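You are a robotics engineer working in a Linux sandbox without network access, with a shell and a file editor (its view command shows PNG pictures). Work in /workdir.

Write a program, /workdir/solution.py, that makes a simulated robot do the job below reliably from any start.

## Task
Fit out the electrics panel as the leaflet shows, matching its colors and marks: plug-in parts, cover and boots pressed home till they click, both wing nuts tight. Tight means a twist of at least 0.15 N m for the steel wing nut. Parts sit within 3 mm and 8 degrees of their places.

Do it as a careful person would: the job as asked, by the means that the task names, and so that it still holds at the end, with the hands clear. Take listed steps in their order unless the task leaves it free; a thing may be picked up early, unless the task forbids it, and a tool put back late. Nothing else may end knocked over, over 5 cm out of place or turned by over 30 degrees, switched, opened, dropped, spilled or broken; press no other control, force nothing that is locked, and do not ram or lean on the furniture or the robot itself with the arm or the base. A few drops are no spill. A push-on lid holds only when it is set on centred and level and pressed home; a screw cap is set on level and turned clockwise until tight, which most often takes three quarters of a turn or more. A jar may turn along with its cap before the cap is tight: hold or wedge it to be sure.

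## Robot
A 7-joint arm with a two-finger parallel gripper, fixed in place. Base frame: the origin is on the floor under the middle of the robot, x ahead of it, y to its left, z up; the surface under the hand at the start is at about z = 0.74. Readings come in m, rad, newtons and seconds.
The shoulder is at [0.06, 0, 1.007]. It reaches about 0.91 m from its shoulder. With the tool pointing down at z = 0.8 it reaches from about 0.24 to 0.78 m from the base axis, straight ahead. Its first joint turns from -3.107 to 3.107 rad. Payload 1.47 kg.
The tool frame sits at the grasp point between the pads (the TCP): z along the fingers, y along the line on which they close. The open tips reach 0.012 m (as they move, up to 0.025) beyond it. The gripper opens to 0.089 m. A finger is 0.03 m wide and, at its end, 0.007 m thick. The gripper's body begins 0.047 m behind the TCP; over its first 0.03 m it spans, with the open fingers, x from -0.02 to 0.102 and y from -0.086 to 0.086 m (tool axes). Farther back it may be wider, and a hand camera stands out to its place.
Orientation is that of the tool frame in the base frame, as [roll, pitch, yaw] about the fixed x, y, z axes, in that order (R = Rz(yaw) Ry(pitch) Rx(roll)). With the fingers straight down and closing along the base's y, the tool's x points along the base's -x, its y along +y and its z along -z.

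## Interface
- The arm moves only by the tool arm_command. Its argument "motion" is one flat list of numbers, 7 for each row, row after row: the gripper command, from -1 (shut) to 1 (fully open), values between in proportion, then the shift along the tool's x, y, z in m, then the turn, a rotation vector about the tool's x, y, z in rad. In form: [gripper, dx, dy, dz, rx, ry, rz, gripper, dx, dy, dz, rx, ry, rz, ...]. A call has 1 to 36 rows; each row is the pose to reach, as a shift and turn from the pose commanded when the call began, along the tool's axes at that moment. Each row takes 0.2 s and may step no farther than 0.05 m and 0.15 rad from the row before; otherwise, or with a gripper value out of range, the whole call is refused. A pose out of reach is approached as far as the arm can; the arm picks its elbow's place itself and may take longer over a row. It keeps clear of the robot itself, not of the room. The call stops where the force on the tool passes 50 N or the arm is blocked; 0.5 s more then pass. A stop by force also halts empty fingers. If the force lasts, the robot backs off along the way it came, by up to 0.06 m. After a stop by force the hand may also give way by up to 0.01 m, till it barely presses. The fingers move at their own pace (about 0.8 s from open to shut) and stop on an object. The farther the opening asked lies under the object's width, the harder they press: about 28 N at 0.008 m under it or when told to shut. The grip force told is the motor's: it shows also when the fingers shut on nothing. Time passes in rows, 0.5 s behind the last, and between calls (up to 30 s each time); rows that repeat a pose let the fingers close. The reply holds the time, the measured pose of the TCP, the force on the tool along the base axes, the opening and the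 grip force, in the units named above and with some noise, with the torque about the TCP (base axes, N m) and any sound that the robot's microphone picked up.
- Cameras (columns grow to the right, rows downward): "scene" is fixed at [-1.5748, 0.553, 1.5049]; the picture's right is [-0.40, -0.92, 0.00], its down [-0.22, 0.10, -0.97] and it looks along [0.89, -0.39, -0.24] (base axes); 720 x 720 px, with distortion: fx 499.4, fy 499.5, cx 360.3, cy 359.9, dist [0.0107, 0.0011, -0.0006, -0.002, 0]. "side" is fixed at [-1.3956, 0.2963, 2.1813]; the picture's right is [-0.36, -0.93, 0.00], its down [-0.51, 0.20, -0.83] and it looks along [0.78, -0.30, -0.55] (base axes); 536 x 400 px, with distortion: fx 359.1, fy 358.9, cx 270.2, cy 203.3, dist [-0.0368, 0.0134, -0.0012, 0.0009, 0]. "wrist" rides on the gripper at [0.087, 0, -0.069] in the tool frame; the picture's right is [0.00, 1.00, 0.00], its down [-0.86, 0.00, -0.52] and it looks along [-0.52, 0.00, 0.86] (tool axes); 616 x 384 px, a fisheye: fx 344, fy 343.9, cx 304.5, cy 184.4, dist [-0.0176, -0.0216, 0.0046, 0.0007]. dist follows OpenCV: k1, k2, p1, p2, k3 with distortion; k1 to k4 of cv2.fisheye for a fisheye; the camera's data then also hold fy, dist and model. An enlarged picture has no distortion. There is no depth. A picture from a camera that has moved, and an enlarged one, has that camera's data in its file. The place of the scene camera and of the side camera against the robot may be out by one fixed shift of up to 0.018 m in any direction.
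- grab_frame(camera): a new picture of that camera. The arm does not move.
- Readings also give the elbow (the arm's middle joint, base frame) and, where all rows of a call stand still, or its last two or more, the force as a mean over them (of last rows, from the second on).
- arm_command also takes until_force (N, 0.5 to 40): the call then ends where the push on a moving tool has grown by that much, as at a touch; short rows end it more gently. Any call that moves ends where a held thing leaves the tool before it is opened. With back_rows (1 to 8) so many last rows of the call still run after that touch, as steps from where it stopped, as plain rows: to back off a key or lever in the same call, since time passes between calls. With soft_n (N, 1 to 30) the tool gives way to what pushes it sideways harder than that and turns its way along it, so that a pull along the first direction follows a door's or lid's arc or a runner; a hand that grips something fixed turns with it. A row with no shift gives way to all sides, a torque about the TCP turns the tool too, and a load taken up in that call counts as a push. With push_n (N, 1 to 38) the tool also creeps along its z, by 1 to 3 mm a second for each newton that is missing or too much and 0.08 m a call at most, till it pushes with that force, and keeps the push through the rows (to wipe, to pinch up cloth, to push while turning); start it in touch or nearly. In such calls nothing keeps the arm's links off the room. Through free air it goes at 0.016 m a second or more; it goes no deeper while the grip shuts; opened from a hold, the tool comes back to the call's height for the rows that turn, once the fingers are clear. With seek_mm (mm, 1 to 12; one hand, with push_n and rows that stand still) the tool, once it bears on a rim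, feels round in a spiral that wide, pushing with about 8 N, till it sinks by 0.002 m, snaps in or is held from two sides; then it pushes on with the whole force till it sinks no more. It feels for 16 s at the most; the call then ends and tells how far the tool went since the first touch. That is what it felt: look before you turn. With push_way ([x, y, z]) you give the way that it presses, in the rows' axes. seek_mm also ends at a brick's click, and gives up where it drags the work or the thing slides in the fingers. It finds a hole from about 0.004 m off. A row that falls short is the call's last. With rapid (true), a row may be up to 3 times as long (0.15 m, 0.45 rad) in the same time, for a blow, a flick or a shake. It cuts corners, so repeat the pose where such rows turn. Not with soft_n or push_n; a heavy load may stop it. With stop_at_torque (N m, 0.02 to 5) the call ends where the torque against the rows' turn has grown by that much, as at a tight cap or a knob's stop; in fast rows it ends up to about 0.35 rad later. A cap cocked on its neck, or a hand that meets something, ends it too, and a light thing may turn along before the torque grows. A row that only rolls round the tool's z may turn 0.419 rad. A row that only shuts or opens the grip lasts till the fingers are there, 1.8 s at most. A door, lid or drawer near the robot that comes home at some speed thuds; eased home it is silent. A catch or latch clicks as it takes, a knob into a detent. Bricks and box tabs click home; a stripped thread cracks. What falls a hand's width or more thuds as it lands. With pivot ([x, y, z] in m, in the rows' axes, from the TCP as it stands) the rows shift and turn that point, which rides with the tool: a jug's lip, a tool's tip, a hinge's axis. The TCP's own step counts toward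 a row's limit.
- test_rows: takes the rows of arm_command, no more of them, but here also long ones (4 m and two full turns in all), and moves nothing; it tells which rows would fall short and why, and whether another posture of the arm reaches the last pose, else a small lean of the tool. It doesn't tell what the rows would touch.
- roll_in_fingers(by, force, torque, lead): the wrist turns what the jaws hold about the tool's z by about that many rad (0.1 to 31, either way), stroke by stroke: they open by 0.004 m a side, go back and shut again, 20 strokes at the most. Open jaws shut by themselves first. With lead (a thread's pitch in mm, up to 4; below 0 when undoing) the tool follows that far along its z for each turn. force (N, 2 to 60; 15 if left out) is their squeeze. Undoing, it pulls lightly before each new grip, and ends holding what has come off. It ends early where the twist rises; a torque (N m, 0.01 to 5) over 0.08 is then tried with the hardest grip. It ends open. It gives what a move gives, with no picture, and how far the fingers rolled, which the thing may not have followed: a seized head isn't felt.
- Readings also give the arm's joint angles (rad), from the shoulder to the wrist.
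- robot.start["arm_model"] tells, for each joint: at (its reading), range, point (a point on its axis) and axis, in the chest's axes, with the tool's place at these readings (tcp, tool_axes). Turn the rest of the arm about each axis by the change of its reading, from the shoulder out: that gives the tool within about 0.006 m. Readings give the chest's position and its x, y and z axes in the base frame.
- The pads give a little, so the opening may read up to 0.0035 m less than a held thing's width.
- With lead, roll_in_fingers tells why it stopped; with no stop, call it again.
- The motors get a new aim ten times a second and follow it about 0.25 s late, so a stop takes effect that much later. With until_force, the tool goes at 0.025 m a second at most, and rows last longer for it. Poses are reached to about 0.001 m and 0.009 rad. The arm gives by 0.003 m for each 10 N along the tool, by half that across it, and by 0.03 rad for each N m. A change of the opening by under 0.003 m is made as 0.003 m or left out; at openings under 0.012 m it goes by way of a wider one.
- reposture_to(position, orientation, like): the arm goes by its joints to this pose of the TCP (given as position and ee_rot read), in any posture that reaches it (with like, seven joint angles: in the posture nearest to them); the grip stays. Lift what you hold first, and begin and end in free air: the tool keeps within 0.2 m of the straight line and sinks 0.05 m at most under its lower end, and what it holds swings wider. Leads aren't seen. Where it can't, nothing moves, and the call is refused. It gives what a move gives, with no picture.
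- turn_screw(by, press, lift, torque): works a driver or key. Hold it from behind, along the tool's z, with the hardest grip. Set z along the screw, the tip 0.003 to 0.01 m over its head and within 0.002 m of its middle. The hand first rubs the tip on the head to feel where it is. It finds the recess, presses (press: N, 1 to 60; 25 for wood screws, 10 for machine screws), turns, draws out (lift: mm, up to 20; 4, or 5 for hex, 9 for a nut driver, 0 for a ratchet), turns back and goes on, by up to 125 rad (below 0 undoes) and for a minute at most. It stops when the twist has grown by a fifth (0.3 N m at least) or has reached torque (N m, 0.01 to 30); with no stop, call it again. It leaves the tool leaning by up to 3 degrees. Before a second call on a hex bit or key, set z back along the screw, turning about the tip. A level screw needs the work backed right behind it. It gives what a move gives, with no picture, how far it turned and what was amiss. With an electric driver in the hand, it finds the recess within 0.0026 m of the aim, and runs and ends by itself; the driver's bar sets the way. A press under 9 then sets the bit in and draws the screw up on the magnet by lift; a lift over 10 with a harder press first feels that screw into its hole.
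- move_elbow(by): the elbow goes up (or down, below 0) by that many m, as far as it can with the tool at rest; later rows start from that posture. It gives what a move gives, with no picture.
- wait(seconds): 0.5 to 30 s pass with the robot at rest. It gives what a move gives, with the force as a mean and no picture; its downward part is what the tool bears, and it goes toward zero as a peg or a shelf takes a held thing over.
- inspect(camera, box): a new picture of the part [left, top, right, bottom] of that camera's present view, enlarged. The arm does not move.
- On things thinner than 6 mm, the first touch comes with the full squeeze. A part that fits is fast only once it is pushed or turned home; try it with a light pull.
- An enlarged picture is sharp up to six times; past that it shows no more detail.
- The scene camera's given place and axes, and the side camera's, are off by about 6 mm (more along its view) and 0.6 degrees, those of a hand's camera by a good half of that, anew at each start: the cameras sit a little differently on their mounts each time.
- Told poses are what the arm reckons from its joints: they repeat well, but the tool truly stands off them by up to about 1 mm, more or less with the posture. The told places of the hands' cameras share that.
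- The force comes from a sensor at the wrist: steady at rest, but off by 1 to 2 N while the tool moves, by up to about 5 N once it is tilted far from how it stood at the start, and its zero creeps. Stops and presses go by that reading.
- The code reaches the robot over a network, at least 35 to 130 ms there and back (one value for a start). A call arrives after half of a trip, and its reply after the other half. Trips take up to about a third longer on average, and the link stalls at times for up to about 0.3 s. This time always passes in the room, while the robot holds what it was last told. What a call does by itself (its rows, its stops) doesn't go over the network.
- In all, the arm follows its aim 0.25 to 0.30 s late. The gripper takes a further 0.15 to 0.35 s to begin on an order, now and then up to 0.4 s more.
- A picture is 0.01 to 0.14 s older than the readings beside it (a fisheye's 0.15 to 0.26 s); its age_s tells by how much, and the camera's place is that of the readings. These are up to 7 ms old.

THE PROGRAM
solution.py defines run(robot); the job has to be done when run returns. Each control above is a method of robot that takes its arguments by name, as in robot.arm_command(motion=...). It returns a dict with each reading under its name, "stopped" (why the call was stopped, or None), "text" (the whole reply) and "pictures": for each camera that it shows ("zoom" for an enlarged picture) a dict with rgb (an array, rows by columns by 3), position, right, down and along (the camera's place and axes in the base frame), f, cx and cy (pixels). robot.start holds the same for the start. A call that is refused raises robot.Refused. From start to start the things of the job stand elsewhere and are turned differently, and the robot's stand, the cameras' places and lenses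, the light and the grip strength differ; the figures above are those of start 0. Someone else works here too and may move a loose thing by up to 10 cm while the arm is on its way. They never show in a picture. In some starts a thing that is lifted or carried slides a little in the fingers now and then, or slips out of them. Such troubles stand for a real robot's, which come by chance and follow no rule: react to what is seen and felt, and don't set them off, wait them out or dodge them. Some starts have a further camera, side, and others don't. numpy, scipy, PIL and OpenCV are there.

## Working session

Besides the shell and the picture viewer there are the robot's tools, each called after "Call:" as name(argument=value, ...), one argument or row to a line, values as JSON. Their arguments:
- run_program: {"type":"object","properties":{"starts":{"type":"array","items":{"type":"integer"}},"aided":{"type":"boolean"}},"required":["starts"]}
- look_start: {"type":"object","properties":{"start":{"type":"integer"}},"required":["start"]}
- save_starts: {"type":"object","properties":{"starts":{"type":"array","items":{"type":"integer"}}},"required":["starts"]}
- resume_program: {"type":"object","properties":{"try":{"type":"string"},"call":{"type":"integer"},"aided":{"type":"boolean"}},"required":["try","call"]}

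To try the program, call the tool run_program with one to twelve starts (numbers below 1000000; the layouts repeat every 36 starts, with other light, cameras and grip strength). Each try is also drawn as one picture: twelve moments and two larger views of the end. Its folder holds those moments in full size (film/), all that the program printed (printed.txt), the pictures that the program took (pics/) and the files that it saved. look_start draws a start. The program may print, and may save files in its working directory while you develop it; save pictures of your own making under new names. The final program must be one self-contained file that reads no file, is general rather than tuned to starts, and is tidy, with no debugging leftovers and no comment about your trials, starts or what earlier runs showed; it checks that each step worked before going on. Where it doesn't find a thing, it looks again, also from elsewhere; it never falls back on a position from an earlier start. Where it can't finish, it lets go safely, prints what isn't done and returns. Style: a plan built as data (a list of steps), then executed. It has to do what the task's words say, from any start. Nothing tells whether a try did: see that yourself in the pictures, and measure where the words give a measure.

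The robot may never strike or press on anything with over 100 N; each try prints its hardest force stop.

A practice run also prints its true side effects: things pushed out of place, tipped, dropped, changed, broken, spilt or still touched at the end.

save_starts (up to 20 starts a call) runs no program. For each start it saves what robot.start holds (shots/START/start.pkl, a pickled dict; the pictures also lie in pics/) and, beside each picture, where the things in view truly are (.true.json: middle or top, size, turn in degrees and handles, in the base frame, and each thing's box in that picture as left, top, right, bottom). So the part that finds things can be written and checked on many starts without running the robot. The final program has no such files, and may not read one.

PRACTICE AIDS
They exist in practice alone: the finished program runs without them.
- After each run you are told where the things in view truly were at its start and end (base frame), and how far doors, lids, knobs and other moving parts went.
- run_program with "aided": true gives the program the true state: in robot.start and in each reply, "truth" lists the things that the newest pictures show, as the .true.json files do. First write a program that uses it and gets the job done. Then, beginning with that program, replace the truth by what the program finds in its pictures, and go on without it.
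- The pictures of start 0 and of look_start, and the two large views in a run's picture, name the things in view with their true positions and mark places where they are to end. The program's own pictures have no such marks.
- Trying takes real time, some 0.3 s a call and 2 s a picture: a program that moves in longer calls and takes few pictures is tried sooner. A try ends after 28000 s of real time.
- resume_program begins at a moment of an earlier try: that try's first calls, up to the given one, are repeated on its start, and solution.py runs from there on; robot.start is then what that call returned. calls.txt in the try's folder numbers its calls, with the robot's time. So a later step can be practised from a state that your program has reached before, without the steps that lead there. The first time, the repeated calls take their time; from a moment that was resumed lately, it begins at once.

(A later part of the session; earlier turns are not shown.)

```bash
cd /workdir; cat src/40_arm.py; cat x3.py
```

```text
# ---------------------------------------------------------------- the arm

LENS = shift(87, 0, -69) @ spin(-0.5428 * Y) @ spin(90 * DEG * Z)
TABLE, MAST, LEAST_BEND = 740.0, np.array([-95.0, 160.0]), 0.62


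def hand_pose(point, face, lean=0.0):
    """The tool at a point with its camera on the side `face` and its fingers pointing that way by `lean`."""
    return frame(level(face), -Z, point) @ spin(lean * Y)


class Chain:
    """The arm's kinematics."""

    def __init__(self, start):
        model = start['arm_model']
        axes, origin = np.array(start['chest axes']).T, np.array(start['chest position']) * 1000
        self.zero = np.array(model['at'])
        self.bounds = np.array(model['range']) + np.outer([0.12] * 6 + [0.27], (1, -1))
        self.bounds[3, 0] = LEAST_BEND
        self.points = np.array(model['point']) * 1000 @ axes.T + origin
        self.axes = unit(model['axis']) @ axes.T
        self.tool = shift(axes @ np.array(model['tcp']) * 1000 + origin)
        self.tool[:3, :3] = Rotation.from_matrix(axes @ np.array(model['tool_axes']).T).as_matrix()

    def forward(self, q):
        T, points, axes = np.eye(4), [], []
        for point, axis, angle in zip(self.points, self.axes, q - self.zero):
            points.append(carry(T, point))
            axes.append(T[:3, :3] @ axis)
            joint = spin(axis * angle)
            joint[:3, 3] = point - joint[:3, :3] @ point
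            T = T @ joint
        return T @ self.tool, np.array(points), np.array(axes)

    def converge(self, goal, q, bounds, pull=0.0):
        """The posture within bounds that comes nearest to a pose, and whether it gets there."""
        pull, settled = np.diag([0, 0, 2e-4, 0, 1e-5, 0, 0]) * pull, False
        for _ in range(40):
            T, points, axes = self.forward(q)
            error = np.r_[(goal[:3, 3] - T[:3, 3]) / 300, cv2.Rodrigues(goal[:3, :3] @ T[:3, :3].T)[0].ravel()]
            if settled:
                break
            J = np.hstack([cross(axes, T[:3, 3] - points) / 300, axes]).T
            for _ in range(2):
                step = np.linalg.solve(J.T @ J + pull + 1e-3 * np.eye(7), J.T @ error - pull @ q)
                J = J * ~np.where(step > 0, q >= bounds[:, 1], q <= bounds[:, 0])
            before, q = q, np.clip(q + step / max(1.0, np.abs(step).max() / 0.5), *bounds.T)
            settled = np.abs(q - before).max() < 0.005
        return q, np.linalg.norm(error) < 0.004 and self.free(points)

    def solve(self, goal, near=None):
        """Joint angles with the elbow up (or near given ones) and every joint well inside its range, or None."""
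        wrist = carry(goal, (0, 0, -250)) - self.points[0]
        if np.linalg.norm(wrist) > 790:
            return None
        if near is None:
            near = np.array([heading(wrist), 0.2, 0, 1.4, 0, 1.2, 0])
            near = self.converge(goal, near, np.vstack([self.bounds[:6], (-9, 9)]), 1.0)[0]
            near[6] = (near[6] + np.pi) % (2 * np.pi) - np.pi
        q, there = self.converge(goal, np.clip(near, *self.bounds.T), self.bounds)
        return q if there else None

    def reaches(self, *poses):
        """Whether the arm gets to all these poses with its elbow well up, and in much the same posture."""
        postures = list(itertools.takewhile(lambda q: q is not None and abs(q[2]) < 0.45, map(self.solve, poses)))
        return len(postures) == len(poses) and np.ptp(postures, axis=0).max() < 0.9

    @staticmethod
    def free(points):
        """Whether the arm keeps clear of the camera mast on the robot's stand, and the wrist of the things on the table."""
        links = points[[1, 3], :2] + np.arange(1, 9)[:, None, None] / 8 * (points[[3, 5], :2] - points[[1, 3], :2])
        return (np.linalg.norm(links - MAST, axis=-1) > (98, 85)).all() and points[5, 2] > TABLE + 150

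    def above(self, T, height, near):
        """A pose at a height over another, drawn toward the middle of the arm's reach if need be, and its posture."""
        outward = (T[:3, 3] - self.points[0]) * (1, 1, 0)
        inward = unit(outward) * np.sign(450 - np.linalg.norm(outward))
        rise = max(height - T[2, 3], 0)
        for share in (0, 0.3, 0.6, 1) if rise else (0,):
            pose = shift(rise * Z + share * min(rise, 150) * inward) @ T
            posture = self.solve(pose, near)
            if posture is not None:
                return pose, posture
        return T, near

    def swing(self, first, last, depth=2):
        """Postures that lead from one to another without the tool sagging or swinging wide."""
        A, B, M = (self.forward(q)[0] for q in (first, last, (first + last) / 2))
        off = M[:3, 3] - (A[:3, 3] + B[:3, 3]) / 2
        if depth and (not -25 < off[2] < 50 or np.linalg.norm(off) > 120):
            middle = self.solve(shift(-off[2] * Z) @ M, (first + last) / 2)
            if middle is not None:
                return self.swing(first, middle, depth - 1) + self.swing(middle, last, depth - 1)
        return [last]


class Trouble(Exception):
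    """A step didn't go as planned."""


class Arm:
    """Moves the tool to poses and takes pictures."""

    def __init__(self, robot):
        self.robot, self.chain = robot, Chain(robot.start)
        self.mount, self.sounds = np.eye(4), []
        self.lens = robot.start['pictures']['wrist']
        self.read(robot.start)
        self.aim, self.opening, self.seat = self.pose, self.gap, inverse(self.pose) @ camera_pose(self.lens)

    def read(self, reply):
        self.reply, self.still = reply, False
        self.pose = shift(np.array(reply['position']) * 1000)
        self.pose[:3, :3] = Rotation.from_euler('xyz', reply['ee_rot']).as_matrix()
        self.gap, self.force = reply['finger_gap'] * 1000, np.array(reply['ft_force'])
        self.torque, self.joints = np.array(reply['torque']), np.array(reply['joint angles'])
        self.sounds += [line for line in reply['text'].splitlines() if line.startswith('heard')]

    def clicked(self):
        return any(word in sound for sound in self.sounds for word in ('snap', 'click'))

    def send(self, poses, **options):
        """Goes through poses; tells whether it came to the end of them."""
        grip = float(np.clip(self.opening / 44.4 - 1, -1, 1))
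        for chunk in (poses[first:first + 36] for first in range(0, len(poses), 36)):
            rows = [inverse(self.aim) @ T for T in chunk]
            motion = [float(value) for T in rows for value in (grip, *T[:3, 3] / 1000, *rotvec(T))]
            self.read(self.robot.arm_command(motion=motion, **options))
            if self.reply['stopped'] or 'out of reach' in self.reply['text']:
                self.aim = self.pose
                return False
            self.aim = chunk[-1]
        return True

    def line(self, goal, step=20.0, turn=0.1, rest=0, **options):
        return self.send(between(self.aim, goal, step, turn) + [goal] * rest, **options)

    def touch(self, goal, force, step=2.5):
        """Goes straight toward a pose until something resists; tells how far short of it the tool is."""
        way, lag = unit(goal[:3, 3] - self.aim[:3, 3]), self.aim[:3, 3] - self.pose[:3, 3]
        start, goal = (shift(lag - (lag @ way) * way) @ T for T in (self.aim, goal))
        self.send(between(start, goal, step, 0.1), until_force=force)
        short = (goal[:3, 3] - self.pose[:3, 3]) @ way
        if self.reply['stopped']:
            self.aim = shift(-short * way) @ goal
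        return short

    def push(self, floor, limit):
        """Bears straight down till there is a click, the force is at its limit or the tool is at the floor."""
        self.rest()
        start, zero = self.aim, self.force
        while not self.clicked() and self.pose[2, 3] > floor and (self.force - zero)[2] < limit - 2:
            force = self.force - zero
            ease = np.clip(force[:2] / 7, -1, 1) * (force[2] > 4)
            if not self.line(shift(*ease, -np.clip((limit - force[2]) / 3.5, 1.2, 2.4)) @ self.aim, rest=1):
                break
        self.rest()
        self.line(shift((self.pose[2, 3] - start[2, 3]) * Z) @ start)
        return self.clicked()

    def twist(self, angle, descent, step, torque):
        """Rolls the tool along a thread; tells whether it came to the end before the torque grew too much."""
        start, shares = self.aim, np.linspace(0, 1, 2 + int(abs(angle) / step))[1:]
        return self.send([start @ shift(k * descent * Z) @ spin(k * angle * Z) for k in shares], stop_at_torque=torque)

    def grip(self, opening):
        if opening != self.opening:
            self.opening = opening
            self.send([self.aim] * 2)

    def gripping(self):
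        return self.gap > max(self.opening, 0) + 1.3

    def route(self, goal, obstacles, load):
        """The lowest free way to a pose: where to rise to, and the postures from there."""
        chain, hand = self.chain, joined([hand_boxes(round(self.gap)), *load])
        posture = chain.solve(goal)
        for room, height in itertools.product((12, 4), TABLE + np.array([0, 60, 90, 130, 180, 240, 320, 400])):
            if posture is None:
                break
            (start, first), (end, last) = chain.above(self.aim, height, self.joints), chain.above(goal, height, posture)
            stops = chain.swing(first, last)
            way = (chain.forward(q) for a, b in zip([first] + stops, stops)
                   for q in np.linspace(a, b, 2 + int(abs(b - a).max() / 0.07)))
            slants = [T for A, B in ((self.aim, start), (goal, end)) if np.linalg.norm((A - B)[:2, 3]) > 1
                      for T in between(A, B, 12, 1)]
            if all(chain.free(points) and clearance(moved(hand, T), obstacles, horizon=13)[0] > room for T, points, _ in way) \
                    and all(clearance(moved(hand, T), obstacles)[0] > 2 for T in slants):
                return start, stops
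        raise Trouble('there is no free way')

    def travel(self, goal, obstacles, load=()):
        distance, angle = apart(self.aim, goal)
        if distance > 8 or angle > 0.15:
            start, stops = self.route(goal, obstacles, load)
            if start[2, 3] > self.aim[2, 3] + 1 and not self.line(start, step=30):
                self.confirm(self.pose)
                start, stops = self.route(goal, obstacles, load)
                self.line(start, step=30)
                self.confirm(start)
            for posture in stops:
                self.reposture(posture, goal)
        if not np.allclose(self.aim, goal, atol=1e-3):
            self.line(goal, step=30)
            self.confirm(goal)

    def reposture(self, posture, goal, depth=2):
        """Goes to a posture by the joints, in two legs where the arm won't do it in one."""
        T = self.chain.forward(posture)[0]
        T = goal if apart(T, goal)[0] < 5 else T
        try:
            self.read(self.robot.reposture_to(position=(T[:3, 3] / 1000).tolist(), like=posture.tolist(),
                                              orientation=Rotation.from_matrix(T[:3, :3]).as_euler('xyz').tolist()))
        except self.robot.Refused as refusal:
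            if not depth:
                raise Trouble(f'the arm refused a move ({refusal})')
            for leg in ((self.joints + posture) / 2, posture):
                self.reposture(leg, goal, depth - 1)
        self.aim = T
        self.confirm(T)

    def confirm(self, goal):
        distance, angle = apart(self.pose, goal)
        if distance > 6 or angle > 0.06 or self.reply['stopped']:
            self.aim = self.pose
            raise Trouble(f'the arm fell short ({self.reply["stopped"]})')

    def rest(self):
        if not self.still:
            self.read(self.robot.wait(seconds=0.5))
            self.still = True

    def camera(self):
        return self.pose @ self.seat @ self.mount

    def pixel(self, points):
        """Where points lie in the wrist camera's fisheye picture."""
        local = carry(inverse(self.camera()), points)
        angle = np.arctan2(np.linalg.norm(local[..., :2], axis=-1), local[..., 2])
        bent = angle * np.polyval([*self.lens['dist'][::-1], 1], angle ** 2)
        return unit(local[..., :2]) * bent[..., None] * self.lens['f'] + (self.lens['cx'], self.lens['cy'])

    def picture(self, points, margin=0.0):
        """An enlarged picture that holds these points."""
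        self.rest()
        points = np.atleast_2d(points)
        pixels = self.pixel(points)
        margin *= self.lens['f'] / np.linalg.norm(points.mean(0) - self.camera()[:3, 3])
        size = np.array(self.lens['rgb'].shape[1::-1])
        low = np.clip(pixels.min(0) - margin, 0, size - 20)
        high = np.clip(pixels.max(0) + margin, low + 20, size)
        return self.robot.inspect(camera='wrist', box=[float(v) for v in (*low, *high)])['pictures']['zoom']


def between(A, B, step, turn):
    """Poses from A to B, without A."""
    distance, angle = apart(A, B)
    count = max(1, int(np.ceil(max(distance / step, angle / turn))))
    way, twist = B[:3, 3] - A[:3, 3], rotvec(inverse(A) @ B)
    return [shift(way * k / count) @ A @ spin(twist * k / count) for k in range(1, count + 1)]
prep(j); steps(j,[0,2])
cover=b.named('cover'); step=PLAN[12]
for k in range(7):
    try:
        b.locate(cover); seat=j.fetch(cover,step); a.sounds=[]
        seen=h.bring(seat,30,b.panel)
        ht=h.lower(seen,24,1,8); off=lambda:(inverse(seen)@a.pose@h.seating)
        log('TRIAL',k,'%.1f'%ht,show(off()),'cam',(inverse(seen)@a.camera())[:2,3].round())
        if ht>5:
            a.send([a.aim]*2,push_n=8,seek_mm=3); a.aim=a.pose
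            log('SEEK',show(off()),a.force.round(1),a.gap,str(a.reply['stopped']),[l for l in a.reply['text'].split('\n') if 'seek' in l or 'felt' in l or 'sank' in l])
        if a.clicked(): log('CLICKED'); h.release(3.5); cover.pose=seat; cover.fixed=True; break
        a.line(raised(a.aim,40)); h.set_aside()
    except j.mishaps as e: log('TROUBLE',e); h.recover()
nut=b.named('wing nut')
for k in range(3):
    try:
        b.locate(nut); start,=j.planner.spots(nut,[nut.pose])
        h.relocate(nut,link(start,j.planner.laid(nut,j.planner.clearings(nut,2+k)[-12:],None,nut.kind.rests[1:3] if nut.pose[2,2]<0.5 else nut.kind.rests[:1])))
        log('NUT lies',show(local(nut.pose)))
        j.fetch(nut,PLAN[16]); log('NUT FETCHED'); h.lay(link(j.planner.spots(nut,[a.pose@h.seating])[0],j.planner.stands(nut)).spot)
    except Exception as e: log('TROUBLE',traceback.format_exc()[-200:]); h.recover()
```

```bash
cd /workdir; cat src/65_wrench.py; cat build.py mk.py ed.py; cat ev.sh sum.sh
```

```text
PITCH, THREAD, STROKE_END = 1 / (2 * np.pi), 5.0, 2.6
NUT_HOLD = frame(X, -Z, (0, 0, 11 + fingertip(2.9)))


class Wrench:
    """Turns a wing nut that the fingers hold by its wings."""

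    def __init__(self, hands):
        self.hands, self.arm = hands, hands.arm

    def wound_back(self, poses, hold):
        """That pose of the nut at which the wrist has most room to go clockwise."""
        postures = [self.arm.chain.solve(T @ hold) for T in poses]
        return poses[np.argmin([np.inf if q is None else (q[6] + STROKE_END) % (2 * np.pi) for q in postures])]

    def grasp(self, nut):
        """Takes hold of a nut that is on its rod."""
        arm, hands = self.arm, self.hands
        goal = self.wound_back(nut.kind.twins(nut.pose), NUT_HOLD) @ NUT_HOLD
        arm.grip(16)
        arm.travel(raised(goal, HOVER), hands.bench.obstacles())
        arm.line(raised(goal, 12))
        if arm.touch(goal, 6, step=4) > 2.5:
            raise Trouble('something is in the way of the fingers at the wing nut')
        arm.grip(0)
        hands.load, hands.width, hands.seating = nut, nut.kind.firm, inverse(NUT_HOLD)
        hands.feel()

    def room(self):
        """How far the wrist may still turn, after a new grip if it is near its end."""
        arm, hands = self.arm, self.hands
        if arm.joints[6] > STROKE_END - 0.8:
            axis = ((arm.aim + arm.pose) / 2 @ hands.seating)[:2, 3]
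            arm.grip(46)
            arm.line(frame(arm.aim[:3, 0], -Z, np.r_[axis, (arm.aim @ hands.seating)[2, 3]] + NUT_HOLD[:3, 3]))
            hands.seating = inverse(NUT_HOLD)
            if not arm.twist(-np.pi, 0, 0.35, 0.4):
                raise Trouble('the open fingers have caught on something')
            arm.grip(0)
            hands.feel()
        return STROKE_END - arm.joints[6]

    def start(self):
        """Turns the nut that rests on its rod; tells whether a light pull shows that the thread has taken it."""
        arm = self.arm
        start, angle = raised(arm.aim, -1.5), STROKE_END - arm.joints[6]
        for _ in range(2):
            arm.line(start)
            if not arm.twist(angle, PITCH * angle, 0.25, 0.25):
                raise Trouble('the wing nut binds on its rod')
            before = arm.pose[2, 3]
            arm.line(raised(arm.aim, 5), rest=3)
            self.hands.feel()
            if arm.pose[2, 3] - before < 0.8:
                arm.line(raised(arm.aim, -3.5))
                return True
            arm.twist(-angle, 0, 0.3, 0.25)
        return False

    def run_down(self, seat, spare):
        """Spins a nut that has just taken its thread down to a little above its seat."""
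        arm, hands = self.arm, self.hands
        pose, angle = arm.aim @ hands.seating, (THREAD - spare) / PITCH
        hands.seating = inverse(arm.aim) @ raised(pose, seat[2, 3] + THREAD - pose[2, 3])
        while angle > 0.1:
            stroke = min(angle, self.room())
            if not arm.twist(stroke, PITCH * stroke, 0.26, 0.25):
                return
            angle -= stroke

    def tighten(self, torque):
        """Turns the nut slowly until, at rest, it bears this twist."""
        arm = self.arm
        for _ in range(16):
            stroke = self.room()
            arm.rest()
            if arm.torque[2] < torque / 2 and arm.twist(stroke, PITCH * stroke, 0.07, torque / 2):
                continue
            for _ in range(8):
                arm.line(arm.aim @ spin(0.05 * Z), rest=2)
                if arm.torque[2] > torque:
                    return
        raise Trouble('the wing nut does not come tight')
import glob,sys
s=''.join(open(f).read() for f in sorted(glob.glob('/workdir/src/[0-9]*.py')))
for f in sys.argv[1:]: s+='\n\n'+open(f).read()
open('/workdir/solution.py','w').write(s); compile(s,'solution.py','exec')
# mk.py "script body" [state.pkl]
import glob,sys,base64,textwrap
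s=''.join(open(f).read() for f in sorted(glob.glob('/workdir/src/[0-9]*.py')))
st=base64.b64encode(open(sys.argv[2],'rb').read()).decode() if len(sys.argv)>2 else ''
body=open(sys.argv[1]).read() if sys.argv[1].endswith('.py') else sys.argv[1]
s+='\n\nSTATE=%r\n'%st+open('/workdir/xr.py').read()+'def script(j):\n    a,b,h=j.arm,j.bench,j.hands\n'+textwrap.indent(body,'    ')+'\n'
open('/workdir/solution.py','w').write(s); compile(s,'solution.py','exec')
def sub(f,a,b,n=1):
    f=glob.glob('/workdir/src/%s*.py'%f)[0] if f.isdigit() else f
    s=open(f).read(); assert a in s,(f,a); open(f,'w').write(s.replace(a,b) if n==0 else s.replace(a,b,n))
def cut(f,a,b,new):
    f=glob.glob('/workdir/src/%s*.py'%f)[0] if f.isdigit() else f
    s=open(f).read(); i=s.index(a); k=s.index(b,i) if b else len(s); open(f,'w').write(s[:i]+new+s[k:])
import glob
#!/bin/bash
# ev.sh RUN [from] : events only
sed -n "/${2:-prepared}/,\$p" /workdir/runs/$1*/log.txt | grep -v -E '^(    |   #|PRINT)' | sed -E 's/ +/ /g; s/\[ /[/g; s/ cpu[0-9.]+//; s/-> None//' | cut -c1-${3:-150}
#!/bin/bash
# sum.sh RUN : troubles and ends of each start
for d in /workdir/runs/$1_*; do echo "## $(basename $d) $(grep 'snapshot.* end' $d/log.txt | cut -c13-)"; awk '/^=== snapshot/{for(i=1;i<=NF;i++) if($i=="step") st=$(i+1)+1; n=$3} /^PRINT trying|STEP FAILED|Error|passed its limit|thud|crack/{sub(/PRINT trying again: /,""); if($0~/^   #/){print "  s" st+0, $1, ($0~/limit/?"FORCE STOP":"") , substr($0,index($0,"heard")>0?index($0,"heard"):length($0))} else print "  s" st+0 " (from " n "): " substr($0,1,120)}' $d/log.txt; done
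```

```bash
cd /workdir; grep -h -E 'TRIAL|SEEK|CLICKED' runs/055*/log.txt | sed -E 's/ +/ /g' | cut -c1-220 | head -60; cat xr.py
```

```text
TRIAL 0 8.2 p[ 0.4 -0.6 8.2] r[ 0.1 -0.1 0.2] cam [ -0. -85.]
SEEK p[ 0.2 -0.6 1. ] r[0.2 0.3 0.5] [-8. 1.1 8.6] 33.9 None []
TRIAL 1 2.3 p[-0.1 0.2 2.3] r[ 0. -0.1 0.1] cam [ -1. -84.]
TRIAL 2 8.8 p[0.6 0.3 8.8] r[ 0.1 -0.1 -0. ] cam [ -0. -85.]
SEEK p[-0.3 -1.3 2.1] r[ 0.1 -0.2 0.1] [ 0.2 -0.4 0.4] 33.9 stopped in row 2: it sank and bears again, or is held from two sides; the commanded pose is now the measured one ['stopped in row 2: it sank and bears again, or
TRIAL 3 2.4 p[ 0. -0.7 2.4] r[-0. -0.1 0.1] cam [ -1. -85.]
TRIAL 4 8.0 p[0.5 0.7 8. ] r[-0.2 0.2 0.1] cam [ -0. -84.]
SEEK p[ 0.6 -0.5 2. ] r[1. 0.1 0.1] [-0.1 -0.7 1. ] 33.9 stopped in row 2: it sank and bears again, or is held from two sides; the commanded pose is now the measured one ['stopped in row 2: it sank and bears again, or is
TRIAL 5 2.4 p[-0.3 -0.3 2.4] r[ 0. 0.1 -0. ] cam [ -1. -85.]
TRIAL 6 1.9 p[ 0.1 -0.6 1.9] r[ 0.1 0.1 -0.4] cam [ -1. -85.]
TRIAL 0 8.8 p[-0.7 -0.5 8.8] r[-0.1 -0.1 -0. ] cam [ -2. -32.]
SEEK p[ 0.7 -1.4 1.9] r[ 0.2 0. -0.3] [-0.2 -0.8 1.3] 34.0 stopped in row 2: it sank and bears again, or is held from two sides; the commanded pose is now the measured one ['stopped in row 2: it sank and bears again, or 
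TRIAL 1 8.5 p[ 0.4 -0.1 8.5] r[-0.1 -0. -0.1] cam [ 1. 87.]
SEEK p[-0. -0.1 1.5] r[ 0.2 -0.2 0.4] [-2.5 3.7 9.4] 34.0 None []
TRIAL 2 9.0 p[ 1.3 -0.1 9. ] r[0. 0.2 0.1] cam [ 1. -83.]
SEEK p[-0.4 -0.3 2.2] r[-0.3 -0.3 -0.4] [-0.3 0.3 0.8] 34.0 stopped in row 2: it sank and bears again, or is held from two sides; the commanded pose is now the measured one ['stopped in row 2: it sank and bears again, or
TRIAL 3 2.0 p[ 0. -0.4 2. ] r[-0.1 0. 0.2] cam [ -1. -83.]
TRIAL 4 8.7 p[ 0.2 -0.7 8.7] r[0.1 0.2 0. ] cam [ -1. -84.]
SEEK p[-0.8 1.2 2.5] r[-2.6 0. -0.4] [-0.2 0.6 -0.3] 34.0 stopped in row 2: it sank and bears again, or is held from two sides; the commanded pose is now the measured one ['stopped in row 2: it sank and bears again, or i
TRIAL 5 8.3 p[ 0.4 -0.1 8.3] r[-0.1 0.1 -0.1] cam [ -2. -82.]
SEEK p[-0.2 -0.3 1.1] r[-0.5 0. -1.1] [ 2.4 -1.7 9.7] 34.3 None []
TRIAL 6 1.6 p[0.2 0.3 1.6] r[0.2 0. 0.3] cam [ -1. -83.]
TRIAL 0 2.6 p[-0.1 -0.4 2.6] r[ 0.1 0.1 -0.2] cam [ 1. 88.]
TRIAL 1 11.9 p[ 1.1 0. 11.9] r[0.2 0.1 0. ] cam [ 3. 87.]
SEEK p[-0.3 -0.6 4.7] r[-0.2 -0.3 0.3] [ 0.6 -0.2 1.3] 33.8 stopped in row 2: it sank and bears again, or is held from two sides; the commanded pose is now the measured one ['stopped in row 2: it sank and bears again, or
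TRIAL 2 2.6 p[0. 0.1 2.6] r[0. 0. 0.2] cam [ 1. 87.]
TRIAL 3 2.5 p[ 0.2 -0.4 2.5] r[ 0.2 -0. -0.1] cam [ 1. 86.]
TRIAL 4 11.7 p[ 0.9 0.2 11.7] r[ 0.1 -0.1 -0. ] cam [ 2. 88.]
SEEK p[-0.5 -0.1 4.8] r[ 0.1 -0.3 0.2] [ 0.1 -0.3 0.5] 33.8 stopped in row 2: it sank and bears again, or is held from two sides; the commanded pose is now the measured one ['stopped in row 2: it sank and bears again, or
TRIAL 5 8.8 p[1.3 0.1 8.8] r[ 0.2 0.1 -0.2] cam [ 3. 88.]
SEEK p[-0.2 0.2 2.2] r[ 0.1 -0.2 0.6] [ 0.1 -0.3 1.1] 33.8 stopped in row 2: it sank and bears again, or is held from two sides; the commanded pose is now the measured one ['stopped in row 2: it sank and bears again, or 
TRIAL 6 2.2 p[ 0.4 -0. 2.2] r[0.1 0. 0.1] cam [ 1. 87.]
TRIAL 0 8.6 p[-0.6 0.7 8.6] r[-0.1 0. 0.1] cam [ -5. -85.]
SEEK p[0.1 0.5 0.8] r[0.1 0.1 2.5] [-0.4 2.1 7.4] 34.7 None []
TRIAL 1 1.7 p[-0.1 0.2 1.7] r[ 0. -0.1 -0. ] cam [ -5. -86.]
TRIAL 2 7.3 p[-0.5 -0.3 7.3] r[ 0.4 -0.1 -0.1] cam [ -5. -87.]
SEEK p[-0. 1.6 0.1] r[ 0.6 -0.3 1.7] [-1.8 -4.2 11.6] 34.4 None []
TRIAL 3 1.6 p[-0.1 0.1 1.6] r[ 0. 0. -0.1] cam [ -4. -86.]
TRIAL 4 1.9 p[0.1 0.1 1.9] r[-0.1 -0. -0.3] cam [ -5. -87.]
TRIAL 5 1.9 p[0.1 0.4 1.9] r[ 0. 0. -0.3] cam [ -5. -85.]
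TRIAL 6 1.9 p[-0.2 -0.1 1.9] r[-0.1 0.1 -0.3] cam [ -5. -85.]
TRIAL 0 2.0 p[0.4 0.2 2. ] r[-0. -0.1 0.2] cam [ 0. 86.]
TRIAL 1 8.7 p[0.8 0.7 8.7] r[ 0.1 -0.1 0.3] cam [ 0. 86.]
SEEK p[0.3 1.1 1.9] r[ 0. -0.2 0.1] [-0.1 0.3 0.6] 34.1 stopped in row 2: it sank and bears again, or is held from two sides; the commanded pose is now the measured one ['stopped in row 2: it sank and bears again, or is 
TRIAL 2 9.2 p[ 1. -1.2 9.2] r[-0. -0.2 -0. ] cam [ 1. 85.]
SEEK p[0.4 0.4 1.8] r[-0.6 -0.3 0.4] [-0.3 0.4 1. ] 34.1 stopped in row 2: it sank and bears again, or is held from two sides; the commanded pose is now the measured one ['stopped in row 2: it sank and bears again, or is
TRIAL 3 8.8 p[ 0.9 -0.7 8.8] r[ 0.1 -0. 0.1] cam [ 0. 85.]
SEEK p[0.4 1.4 3. ] r[ 0.5 -0.1 0.7] [-0.4 0.4 2.2] 34.1 stopped in row 2: it sank and bears again, or is held from two sides; the commanded pose is now the measured one ['stopped in row 2: it sank and bears again, or is
TRIAL 4 2.2 p[0.2 0.7 2.2] r[ 0.1 -0. -0. ] cam [ 0. 87.]
TRIAL 5 8.9 p[0.8 0.4 9. ] r[ 0.1 -0.1 0.2] cam [ 1. 86.]
SEEK p[0.1 1. 1.7] r[-0.2 -0.2 -0.1] [-0.2 0.6 1.1] 34.1 stopped in row 2: it sank and bears again, or is held from two sides; the commanded pose is now the measured one ['stopped in row 2: it sank and bears again, or is
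TRIAL 6 8.1 p[ 0.7 -0.3 8.1] r[ 0.5 -0.1 0. ] cam [ 1. 84.]
SEEK p[0.5 0.8 3.3] r[ 1.7 -0.5 -0.5] [-0.1 0.4 1.4] 34.1 stopped in row 2: it sank and bears again, or is held from two sides; the commanded pose is now the measured one ['stopped in row 2: it sank and bears again, or i
TRIAL 0 13.1 p[ 0.2 -0.3 13.1] r[-0. -0.1 0.2] cam [-4. 84.]
SEEK p[0.5 1.1 6.1] r[-1.4 -0.4 -0.1] [ 0.3 -0.5 0.3] 34.1 stopped in row 2: it sank and bears again, or is held from two sides; the commanded pose is now the measured one ['stopped in row 2: it sank and bears again, or 
TRIAL 1 8.1 p[ 0.7 -0.3 8.1] r[ 0.3 -0.2 0. ] cam [-3. 84.]
SEEK p[0.3 0.8 2. ] r[-1.1 -0.1 -0.4] [-0.5 -0.6 1.2] 34.1 stopped in row 2: it sank and bears again, or is held from two sides; the commanded pose is now the measured one ['stopped in row 2: it sank and bears again, or 
TRIAL 2 7.2 p[0.8 0.2 7.2] r[0.5 0. 0.3] cam [-2. 84.]
SEEK p[0.2 0.6 0.8] r[ 0.1 -0.5 0.2] [0.9 0.2 0. ] 34.1 stopped in row 2: it sank and bears again, or is held from two sides; the commanded pose is now the measured one ['stopped in row 2: it sank and bears again, or is 
CLICKED
# dev harness: logging, overlays, snapshots
import pickle,time,base64,traceback,sys,resource
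np.set_printoptions(precision=2,suppress=True,linewidth=200)
class Dev:
    limit=5000; calls=0; views=[]; n=0; job=None; t0=0; lines=[]; all={}
def log(*a):
    with open('log.txt','a') as f: f.write(' '.join(map(str,a))+'\n')
def show(T): return 'p%s r%s'%(T[:3,3].round(1),(Rotation.from_matrix(T[:3,:3]).as_euler('xyz')/DEG).round(1))
def local(T):
    P=Dev.job.bench.panel.pose
    return T if P is None else inverse(P)@T
def desc(T): return 'L%d%s'%(round(np.arccos(np.clip(-T[2,2],-1,1))/DEG),'u' if T[2,0]>0.02 else 'd' if T[2,0]<-0.02 else '')+(' R%d'%(np.arcsin(T[2,1])/DEG) if abs(T[2,1])>0.05 else '')
class Proxy:
    def __init__(s,robot,start): s.r=robot; s.Refused=robot.Refused; s.start=start
    def __getattr__(s,n):
        def f(**k):
            if time.time()-Dev.t0>Dev.limit: raise TimeoutError('dev time limit')
            try: o=getattr(s.r,n)(**k)
            except s.Refused as e:
                log('   REFUSED',n,e,Dev.job.arm.joints.round(2),np.round(k.get('like',0),2)); raise
            Dev.calls+=1
            if n=='inspect':
                Dev.truth=o.get('truth')
                for t in Dev.truth or (): Dev.all[t['name'],tuple(t['centre'])]=t
            if n!='inspect' and (n!='wait' or 'heard' in o['text']) and Dev.job:
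                p=carry(local(np.eye(4)),np.array(o['position'])*1000); kk={a:b for a,b in k.items() if a not in('motion','position','orientation','like')}
                snd=' '.join(l for l in o['text'].split('\n') if l.startswith('heard'))
                log('   #%d t%.0f %s%s %s p%s F%s M%s g%.1f %s %s'%(Dev.calls,o['t'],n[:3],len(k.get('motion',()))//7 or '',kk or '',p.round(1),np.round(o['ft_force'],1),np.round(o['torque'],2),o['finger_gap']*1000,str(o['stopped'] or '').replace('the force on the tool changed by as much as was asked','FORCE').split('; the commanded')[0][:140],snd))
                with open('text.txt','a') as g: g.write('# %d %s\n'%(Dev.calls,o['text']))
            return o
        return f
_rating=rating
def rating(kind,T,views,others=(),play=0.8):
    m=_rating(kind,T,views,others,play)
    for v in views:
        fits=v.__dict__.setdefault('fits',{})
        if m>=fits.get(id(kind),(-1,))[0]: fits[id(kind)]=(m,kind,T,others)
    return m
_view=Bench.view
def view(self,points,margin):
    flush(True); v=_view(self,points,margin); v.no=Dev.calls; v.tool=self.arm.pose; v.gap=self.arm.gap; Dev.views.append(v); return v
Bench.view=view
def flush(dead=False):
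    names={id(k):n for n,k in KINDS.items()}; keep=[]
    for v in Dev.views:
        if dead and sys.getrefcount(v)>3: keep.append(v); continue
        im=np.ascontiguousarray(v.rgb.astype(np.uint8)[:,:,::-1]); tx=[]
        for m,kind,T,others in getattr(v,'fits',{}).values():
            p,px,n,o=v.edges(kind.shape,T,others); tx.append('%s %.2f'%(names[id(kind)][:9],m))
            for q,k in zip(px,o): cv2.circle(im,tuple(np.round(q*8).astype(int)),8,(255,0,255) if k else (0,255,0),-1,cv2.LINE_AA,3)
        im=im[::-1,::-1].copy(); cv2.putText(im,'; '.join(tx[:3]),(3,im.shape[0]-8),0,0.6,(0,255,255),2)
        cv2.imwrite('v%04d.jpg'%v.no,im,[cv2.IMWRITE_JPEG_QUALITY,90])
        pickle.dump(dict(rgb=v.rgb.astype(np.uint8),position=v.told[:3,3]/1000,right=v.told[:3,0],down=v.told[:3,1],along=v.told[:3,2],f=v.focal,cx=v.centre[0],cy=v.centre[1],tool=v.tool,gap=v.gap,fits=[(m,names[id(k)],T) for m,k,T,o in getattr(v,'fits',{}).values()]),open('v%04d.pkl'%v.no,'wb'))
    Dev.views=keep
def brief(x):
    if isinstance(x,Thing): return x.name+(' '+show(local(x.pose)) if x.pose is not None else '')
    if isinstance(x,Move): return 'move %.1f w%.0f -> %s %s'%(x.cost,x.width,desc(x.spot.pose@x.hold),show(local(x.spot.pose))) if x.spot else 'NO MOVE'
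    if isinstance(x,Drag): return 'drag %s %s g%d way %s'%(desc(x.hand),show(local(x.hand)),x.gap,(x.way@Dev.job.bench.panel.pose[:3,:3]).round())
    if isinstance(x,np.ndarray) and x.shape==(4,4): return show(local(x))
    if isinstance(x,(Fit,Tighten)): return x.part
    if isinstance(x,Spot): return 'spot'
    if isinstance(x,tuple): return '('+', '.join(map(brief,x))+')'
    if isinstance(x,list): return '[%d]'%len(x)
    if isinstance(x,(float,np.floating)): return '%.2f'%x
    return str(x)[:60]
NAMES={'battery pad':'pad','small battery':'battery','hold-down bar':'bar','steel wing nut':'wing nut','red terminal boot':'red boot','black terminal boot':'black boot','fuse cover':'cover','pad rest':'rest','unit rest':'cradle','fuse strip':'rack'}
def true(thing,T):
    m=carry(T,thing.shape.middle); c=[t for t in getattr(Dev,'truth',None) or () if NAMES.get(t['name'],t['name'])==thing.name]
    if not c: return ''
    t=min(c,key=lambda t:np.linalg.norm(np.array(t['centre'])*1000-m)); return 'TRUE%s tilt%s'%((np.array(t['centre'])*1000-m).round(1),t['tilt'])
def trace(cls,names):
    for n in names.split():
        if not hasattr(cls,n): continue
        def w(self,*a,_f=getattr(cls,n),_n=n,**k):
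            before=[x.name if isinstance(x,Thing) else '' for x in a[:1]]; h=Dev.job.hands; s0=h.seating; t=time.process_time()
            try: o=_f(self,*a,**k)
            except Trouble as e:
                log(_n,'TROUBLE',e); raise
            ex=''
            if _n=='examine': ex=show(local(a[0].pose))
            if _n=='take': ex='pick '+desc(Dev.job.arm.pose)
            if _n=='bring': c=a[0]; ex='in-hand change '+show(shift(carry(h.seating,h.load.shape.middle)-carry(s0,h.load.shape.middle))@spin(rotvec(h.seating@inverse(s0))))
            if _n=='bring': ex+=' '+true(h.load,Dev.job.arm.pose@h.seating)
            if _n=='examine': ex+=' '+true(a[0],a[0].pose)
            log('%s(%s) -> %s %s cpu%.1f'%(_n,', '.join(before),brief(o),ex,time.process_time()-t))
            if _n in('take','bring'): snapshot(_n)
            return o
        setattr(cls,n,w)
trace(Bench,'examine search overlook'); trace(Planner,'next_move aside'); trace(Hands,'take bring lower press recover drag'); trace(Wrench,'start tighten')
def snapshot(tag=''):
    j=Dev.job; a=j.arm; h=j.hands; flush()
    st={k:v for k,v in a.robot.start.items() if k!='pictures' and k!='truth'}
    st['pictures']={'wrist':dict(a.lens,rgb=None)}
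    pickle.dump(dict(start=st,mount=a.mount,opening=a.opening,aim=a.aim,tint=j.bench.tint,things=[(t.name,t.pose,t.fixed) for t in j.bench.things],calls=Dev.calls,
        hands=(j.bench.things.index(h.load) if h.load else None,h.seating,h.width),posture=h.posture,truth=Dev.all,handled=[t.handled for t in j.bench.things]),open('state%d.pkl'%Dev.calls,'wb'))
    if tag not in('take','bring'): log('=== snapshot',Dev.calls,tag,'t %.0f real %.0f cpu %.0f MB %.0f'%(a.reply['t'],time.time()-Dev.t0,time.process_time(),resource.getrusage(0).ru_maxrss/1e3))
def begin(robot):
    Dev.t0=time.time()
    if not STATE:
        Dev.job=Job(Proxy(robot,robot.start)); return Dev.job
    S=pickle.loads(base64.b64decode(STATE)); S['start']['pictures']['wrist']['rgb']=np.zeros((384,616,3),np.uint8)
    j=Dev.job=Job(Proxy(robot,S['start'])); a=j.arm; b=j.bench; Dev.calls=S['calls']
    a.read(robot.start); a.aim=S.get('aim',a.pose); a.mount,a.opening,b.tint=S['mount'],S['opening'],S['tint']
    b.things=[]
    for n,T,f in S['things']:
        t=Thing(n,T); t.fixed=t.handled=f; b.things.append(t)
    for t,f in zip(b.things,S.get('handled',())): t.handled=f; t.enough=LIKELY if f else SURE
    b.panel=b.things[0]; k,j.hands.seating,j.hands.width=S['hands']; j.hands.load=None if k is None else b.things[k]; j.hands.posture=S.get('posture')
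    return j
def run(robot):
    j=begin(robot)
    try: script(j)
    except Exception: log(traceback.format_exc())
    try: snapshot('end')
    except Exception: log(traceback.format_exc())
Job.persist.__kwdefaults__['tries']=6
def steps(j,ks):
    for k in ks:
        try: j.do(PLAN[k])
        except Trouble as e: log('STEP FAILED',k,PLAN[k][0],e); return
        snapshot('after step %d %s'%(k,PLAN[k][0]))
def prep(j):
    j.persist(j.prepare); snapshot('prepared'); Dev.truth=list(Dev.all.values()); log('    mount',show(j.arm.mount),show(j.bench.panel.pose))
    for t in j.bench.things: log('   ',brief(t),true(t,t.pose) if t.pose is not None else 'MISSING')
def whole(j):
    prep(j)
    steps(j,range(len(PLAN)))
    j.hands.withdraw()
def print(*a):
    log('PRINT',*a)
    if sys.exc_info()[0] not in(None,Trouble): log('CRASH',traceback.format_exc())
def drops(j,names,ks):
    rng=np.random.default_rng(int(abs(j.arm.robot.start['position'][0]+j.arm.robot.start['position'][1])*1e6)); todo=list(names); h=j.hands; a=j.arm; _c=h.carry_to
    def carry_to(target):
        if h.load.name in todo and Dev.armed:
            todo.remove(h.load.name); goal=target@inverse(h.seating); load=[moved(h.load.shape.cases,h.seating)]
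            start,stops=a.route(goal,j.bench.obstacles(),load); a.line(start,step=30)
            f=rng.uniform(0.1,0.8); q=a.joints+f*(stops[0]-a.joints); a.reposture(q,goal)
            way=unit((goal-a.aim)[:3,3]*(1,1,0)); a.line(raised(a.aim,8)); a.line(raised(a.aim,6)@spin(rng.normal(size=3)*(0.1,0.12,0)))
            old=a.opening; a.opening=h.width+14; log('DROP',h.load.name,show(local(a.pose@h.seating)))
            a.line(shift(50*way+20*Z)@a.aim,step=17); a.grip(old); h.feel()
        _c(target)
    h.carry_to=carry_to; Dev.armed=False
    prep(j); steps(j,[0]); Dev.armed=True
    for k in ks: steps(j,[k])
    j.hands.withdraw()
```

```bash
cd /workdir; cat src/25_kinds.py; sed -n 1,40p src/10_geom.py
```

```text
class Grip:
    """One way for the jaws to stand to a part, with the shifts at which the pads still cover it well."""

    def __init__(self, shape, face, size, width, share, turn):
        self.shape, self.size, self.width, self.share, self.turn = shape, size, width, share, turn
        self.tips = face @ spin(turn * Y)
        self.base = self.tips @ shift(0, 0, -fingertip(width))

    def shifts(self):
        """Shifts of the tool along its own axes, and how poor the hold is at each."""
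        grid = np.array([(x, 0, z) for x in np.arange(-18, 19, 1.5) for z in np.arange(-6, 22, 0.5 if min(self.size) < 3 else 1)])
        steps = np.linspace(-1, 1, 9)
        patch = carry(spin(-self.turn * Y), [(u * self.size[0], 0, v * self.size[1]) for u in steps for v in steps])
        x, z = grid[:, :1], grid[:, 2:]
        covered = ((np.abs(patch[:, 0] - x) < 14.5) & (np.abs(patch[:, 2] - z + 18.7) < 18.3)).mean(1)
        hull = carry(inverse(self.tips), self.shape.hull)
        wide = hull[np.abs(hull[:, 1]) > self.width / 2 + 0.6]
        good = (covered >= self.share * covered.max()) & ~((np.abs(wide[:, 0] - x) < 16) & (wide[:, 2] < z + 1)).any(1)
        return grid[good], ((3 if min(self.size) < 3 else 2) * (1 - covered / covered.max()) + 0.01 * np.abs(grid).sum(1))[good]


def across(angles, width, length, low, high, lean=180, share=0.5, aside=0.0, cost=0.0):
    """Holds on a part's sides: the pads are to cover this length, between these heights."""
    return [(frame(level(angle * DEG), -Z, (aside, 0, (low + high) / 2)), (length / 2, (high - low) / 2), width,
             lean, share, cost) for angle in angles]


def slab_holds(width, asides):
    """Holds on the edges of a flat part: a firm one at its middle, and slighter ones for fetching it from afar."""
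    slight = [hold for aside in asides for hold in across(OVER_Y, width, 10, 2, 5.5, 50, 0.45, aside, 4.0)]
    return across(OVER_Y, width, 20, 0.5, 5.5, lean=40, share=0.35) + slight


def endwise(angles, low, high, length, depth, aside=0.0, cost=3.0, share=0.7):
    """Holds from a part's top to its foot, good only for fetching it."""
    return [(frame(cross(side * Z, level(angle * DEG)), level(angle * DEG), (aside, 0, (low + high) / 2)),
             (length / 2, depth / 2), high - low, 70, share, cost) for angle in angles for side in (1, -1)]


def tilted(*angles):
    return [spin(angle * DEG * X) for angle in angles]


def rolled(*angles):
    return [spin(angle * DEG * Y) for angle in angles]


def on_sides(count):
    return [spin(90 * DEG * X) @ spin(2 * np.pi * k / count * Z) for k in range(count)]


def resting(shape, R):
    """The pose in which a shape, turned so, stands on the ground with its middle over the origin."""
    return shift(-carry(R, shape.middle) * (1, 1, 0) - carry(R, shape.hull)[:, 2].min() * Z) @ R


class Kind:
    """A sort of thing: its shape and chief paint, how it may lie and where the jaws may take it."""

    def __init__(self, shape, paint, rests, holds=(), odd=(), turns=1, guises=1, steady=1, firm=None, edge=3.5,
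                 rolls=False, elusive=False, reversible=False, aliases=()):
        self.shape, self.paint, self.holds, self.firm, self.edge = shape, paint, holds, firm, edge
        self.reversible, self.aliases = reversible, aliases
        self.turns, self.guises, self.steady, self.rolls, self.elusive = turns, guises, steady, rolls, elusive
        self.usual = len(rests)
        self.rests = [resting(shape, R) for R in (*rests, *odd)]

    def grips(self):
        """All grips, with their costs and the tool's axes in the part's frame."""
        found = [(Grip(self.shape, face, size, width, share, turn * DEG), cost)
                 for face, size, width, lean, share, cost in self.holds
                 for turn in range(-170, 181, 10) if abs(turn) <= lean]
        grips, costs = zip(*found)
        return grips, np.array(costs), np.array([grip.base[:3, :3] for grip in grips])

    def levelled(self, T):
        """The nearest pose in which the thing stands or lies level."""
        middle, up = carry(T, self.shape.middle), T[2, :3]
        flat = unit(up * (np.abs(up) == np.abs(up).max()))
        flat = unit(up * (1, 1, 0)) if self.rolls and not flat[2] else flat
        axis = cross(T[:3, :3] @ flat, Z)
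        return shift(middle) @ spin(unit(axis) * np.arcsin(np.linalg.norm(axis))) @ shift(-middle) @ T

    def twins(self, T):
        """The poses that are the same as this one."""
        return [T @ spin(2 * np.pi * k / self.turns * Z) for k in range(self.turns)]

    def lookalikes(self, T):
        """The poses that only marks, blades or wings tell from this one."""
        return [T @ A @ spin(2 * np.pi * k / self.guises * Z) for A in (np.eye(4), *self.aliases) for k in range(self.guises)]


UPRIGHT, FLIPPED = tilted(0), tilted(180)
OVER_X, OVER_Y, ALL_ROUND = (90, 270), (0, 180), range(0, 360, 15)


def fuse_kind(colour):
    holds = across(OVER_X, 18.95, 4.6, 3.3, 12, share=0.3) + across(OVER_Y, 5.06, 18, 3.3, 12)
    for aside, length, cost in ((0, 12, 3.0), (4.6, 4, 5.0), (-4.6, 4, 5.0)):
        holds += endwise(OVER_X, -6.6, 12.3, length, 5, aside, cost)
    return Kind(fuse_shape(colour), colour, on_sides(1), holds, on_sides(4)[1:2] + UPRIGHT + FLIPPED,
                turns=2, firm=5.06, elusive=True)


def wing_holds():
    """Holds on the faces of a nut's wings and on their tips, and one for a nut that has rolled onto a wing."""
    holds = across(OVER_Y, 2.9, 28, 10, 16, lean=0) + across(OVER_X, 33.6, 5, 10, 16, share=0.95)
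    return holds + endwise(OVER_X, 0, 16.8, 27, 4, cost=2.0, share=0.95)


def cover_holds():
    """Holds on the cover as it stands, as it lies on its side and as it lies on its back."""
    on_back = [(frame(level(angle * DEG), Z, (0, 0, 7)), (15, 5), 34, 10, 0.8, 1.0) for angle in OVER_X]
    return across(OVER_X, 34, 30, 6, 22, lean=40) + endwise(OVER_Y, 0, 23.4, 30, 4) + on_back


def boot_kind(colour):
    return Kind(boot_shape(colour), colour, UPRIGHT, across(ALL_ROUND, 16, 6, 7, 13, share=0.6), tilted(90, 132, 180),
                turns=24, steady=2, rolls=True, aliases=[shift(15 * Z) @ FLIPPED[0]])


KINDS = {
    'panel': Kind(PANEL, 'slate', UPRIGHT),
    'leaflet': Kind(leaflet_shape(), 'white', UPRIGHT),
    'battery': Kind(battery_shape(), 'black', UPRIGHT, across(OVER_Y, 57.6, 30, 56, 82, lean=30, share=0.8), guises=2),
    'pad': Kind(Shape(2.5).box(0, 0, 111, 57, 0, 6, 'rust', bevel=1.0).done(), 'rust', UPRIGHT,
                slab_holds(57, (0, -20, 20, -40, 40)), turns=2, reversible=True),
    'squeezed pad': Kind(Shape(2.5).box(0, 0, 111, 55.2, 0, 6, 'rust', bevel=1.0).done(), 'rust', UPRIGHT),
    'bar': Kind(bar_shape(), 'metal', UPRIGHT, slab_holds(17.8, (0, -12, 12)), turns=2, reversible=True),
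    'ignition unit': Kind(ignition_shape(), 'blue', rolled(18, -18, 0),
                          across(OVER_X, 50, 30, 2, 18, lean=60) + across(OVER_Y, 78, 30, 2, 18), rolled(90, -90, 180),
                          guises=2, steady=5, aliases=[shift(20 * Z) @ FLIPPED[0]]),
    'cover': Kind(Shape(2.5).box(0, 0, 34, 123, 0, 23.4, 'clear', bevel=0.5).done(), 'clear', UPRIGHT, cover_holds(), rolled(90),
                  turns=2, edge=1.2, elusive=True, reversible=True),
    'flasher': Kind(flasher_shape(), 'orange', on_sides(12),
                    across(ALL_ROUND, 30, 8, 2, 28) + endwise(range(0, 360, 30), -11, 30, 20, 20), UPRIGHT + FLIPPED,
                    guises=18, steady=13, rolls=True),
    'relay': Kind(relay_shape(), 'black', on_sides(4),
                  across(OVER_X + OVER_Y, 27.9, 26, 1, 24) + endwise(OVER_X + OVER_Y, -11, 25, 20, 20), UPRIGHT + FLIPPED,
                  guises=4, steady=5),
    'wing nut': Kind(nut_shape(), 'metal', [on_sides(24)[k] for k in (0, 1, -1)], wing_holds(), UPRIGHT + tilted(122, 180),
                     turns=2, firm=2.9, rolls=True, aliases=[shift(9 * Z) @ FLIPPED[0]]),
    'red boot': boot_kind('red'),
    'black boot': boot_kind('black'),
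    'rest': Kind(rest_shape(), 'wood', UPRIGHT),
    'rack': Kind(rack_shape(), 'white', UPRIGHT, turns=2),
    'cradle': Kind(cradle_shape(), 'wood', UPRIGHT, turns=2),
    **{f'{colour} fuse': fuse_kind(colour) for colour in FUSES},
}
import collections
import contextlib
import functools
import itertools

import cv2
import numpy as np
from scipy import ndimage
from scipy.spatial.transform import Rotation

X, Y, Z = np.eye(3)
DEG = np.pi / 180


# ---------------------------------------------------------------- geometry

def unit(v):
    v = np.asarray(v, float)
    return v / np.sqrt((v * v).sum(-1, keepdims=True) + 1e-24)


def cross(a, b):
    return a.take((1, 2, 0), -1) * b.take((2, 0, 1), -1) - a.take((2, 0, 1), -1) * b.take((1, 2, 0), -1)


def shift(*offset):
    T = np.eye(4)
    T[:3, 3] = np.ravel(offset)
    return T


def raised(T, height):
    return shift(height * Z) @ T


def spin(rotvec):
    T = np.eye(4)
    T[:3, :3] = cv2.Rodrigues(np.asarray(rotvec, float))[0]
    return T
```

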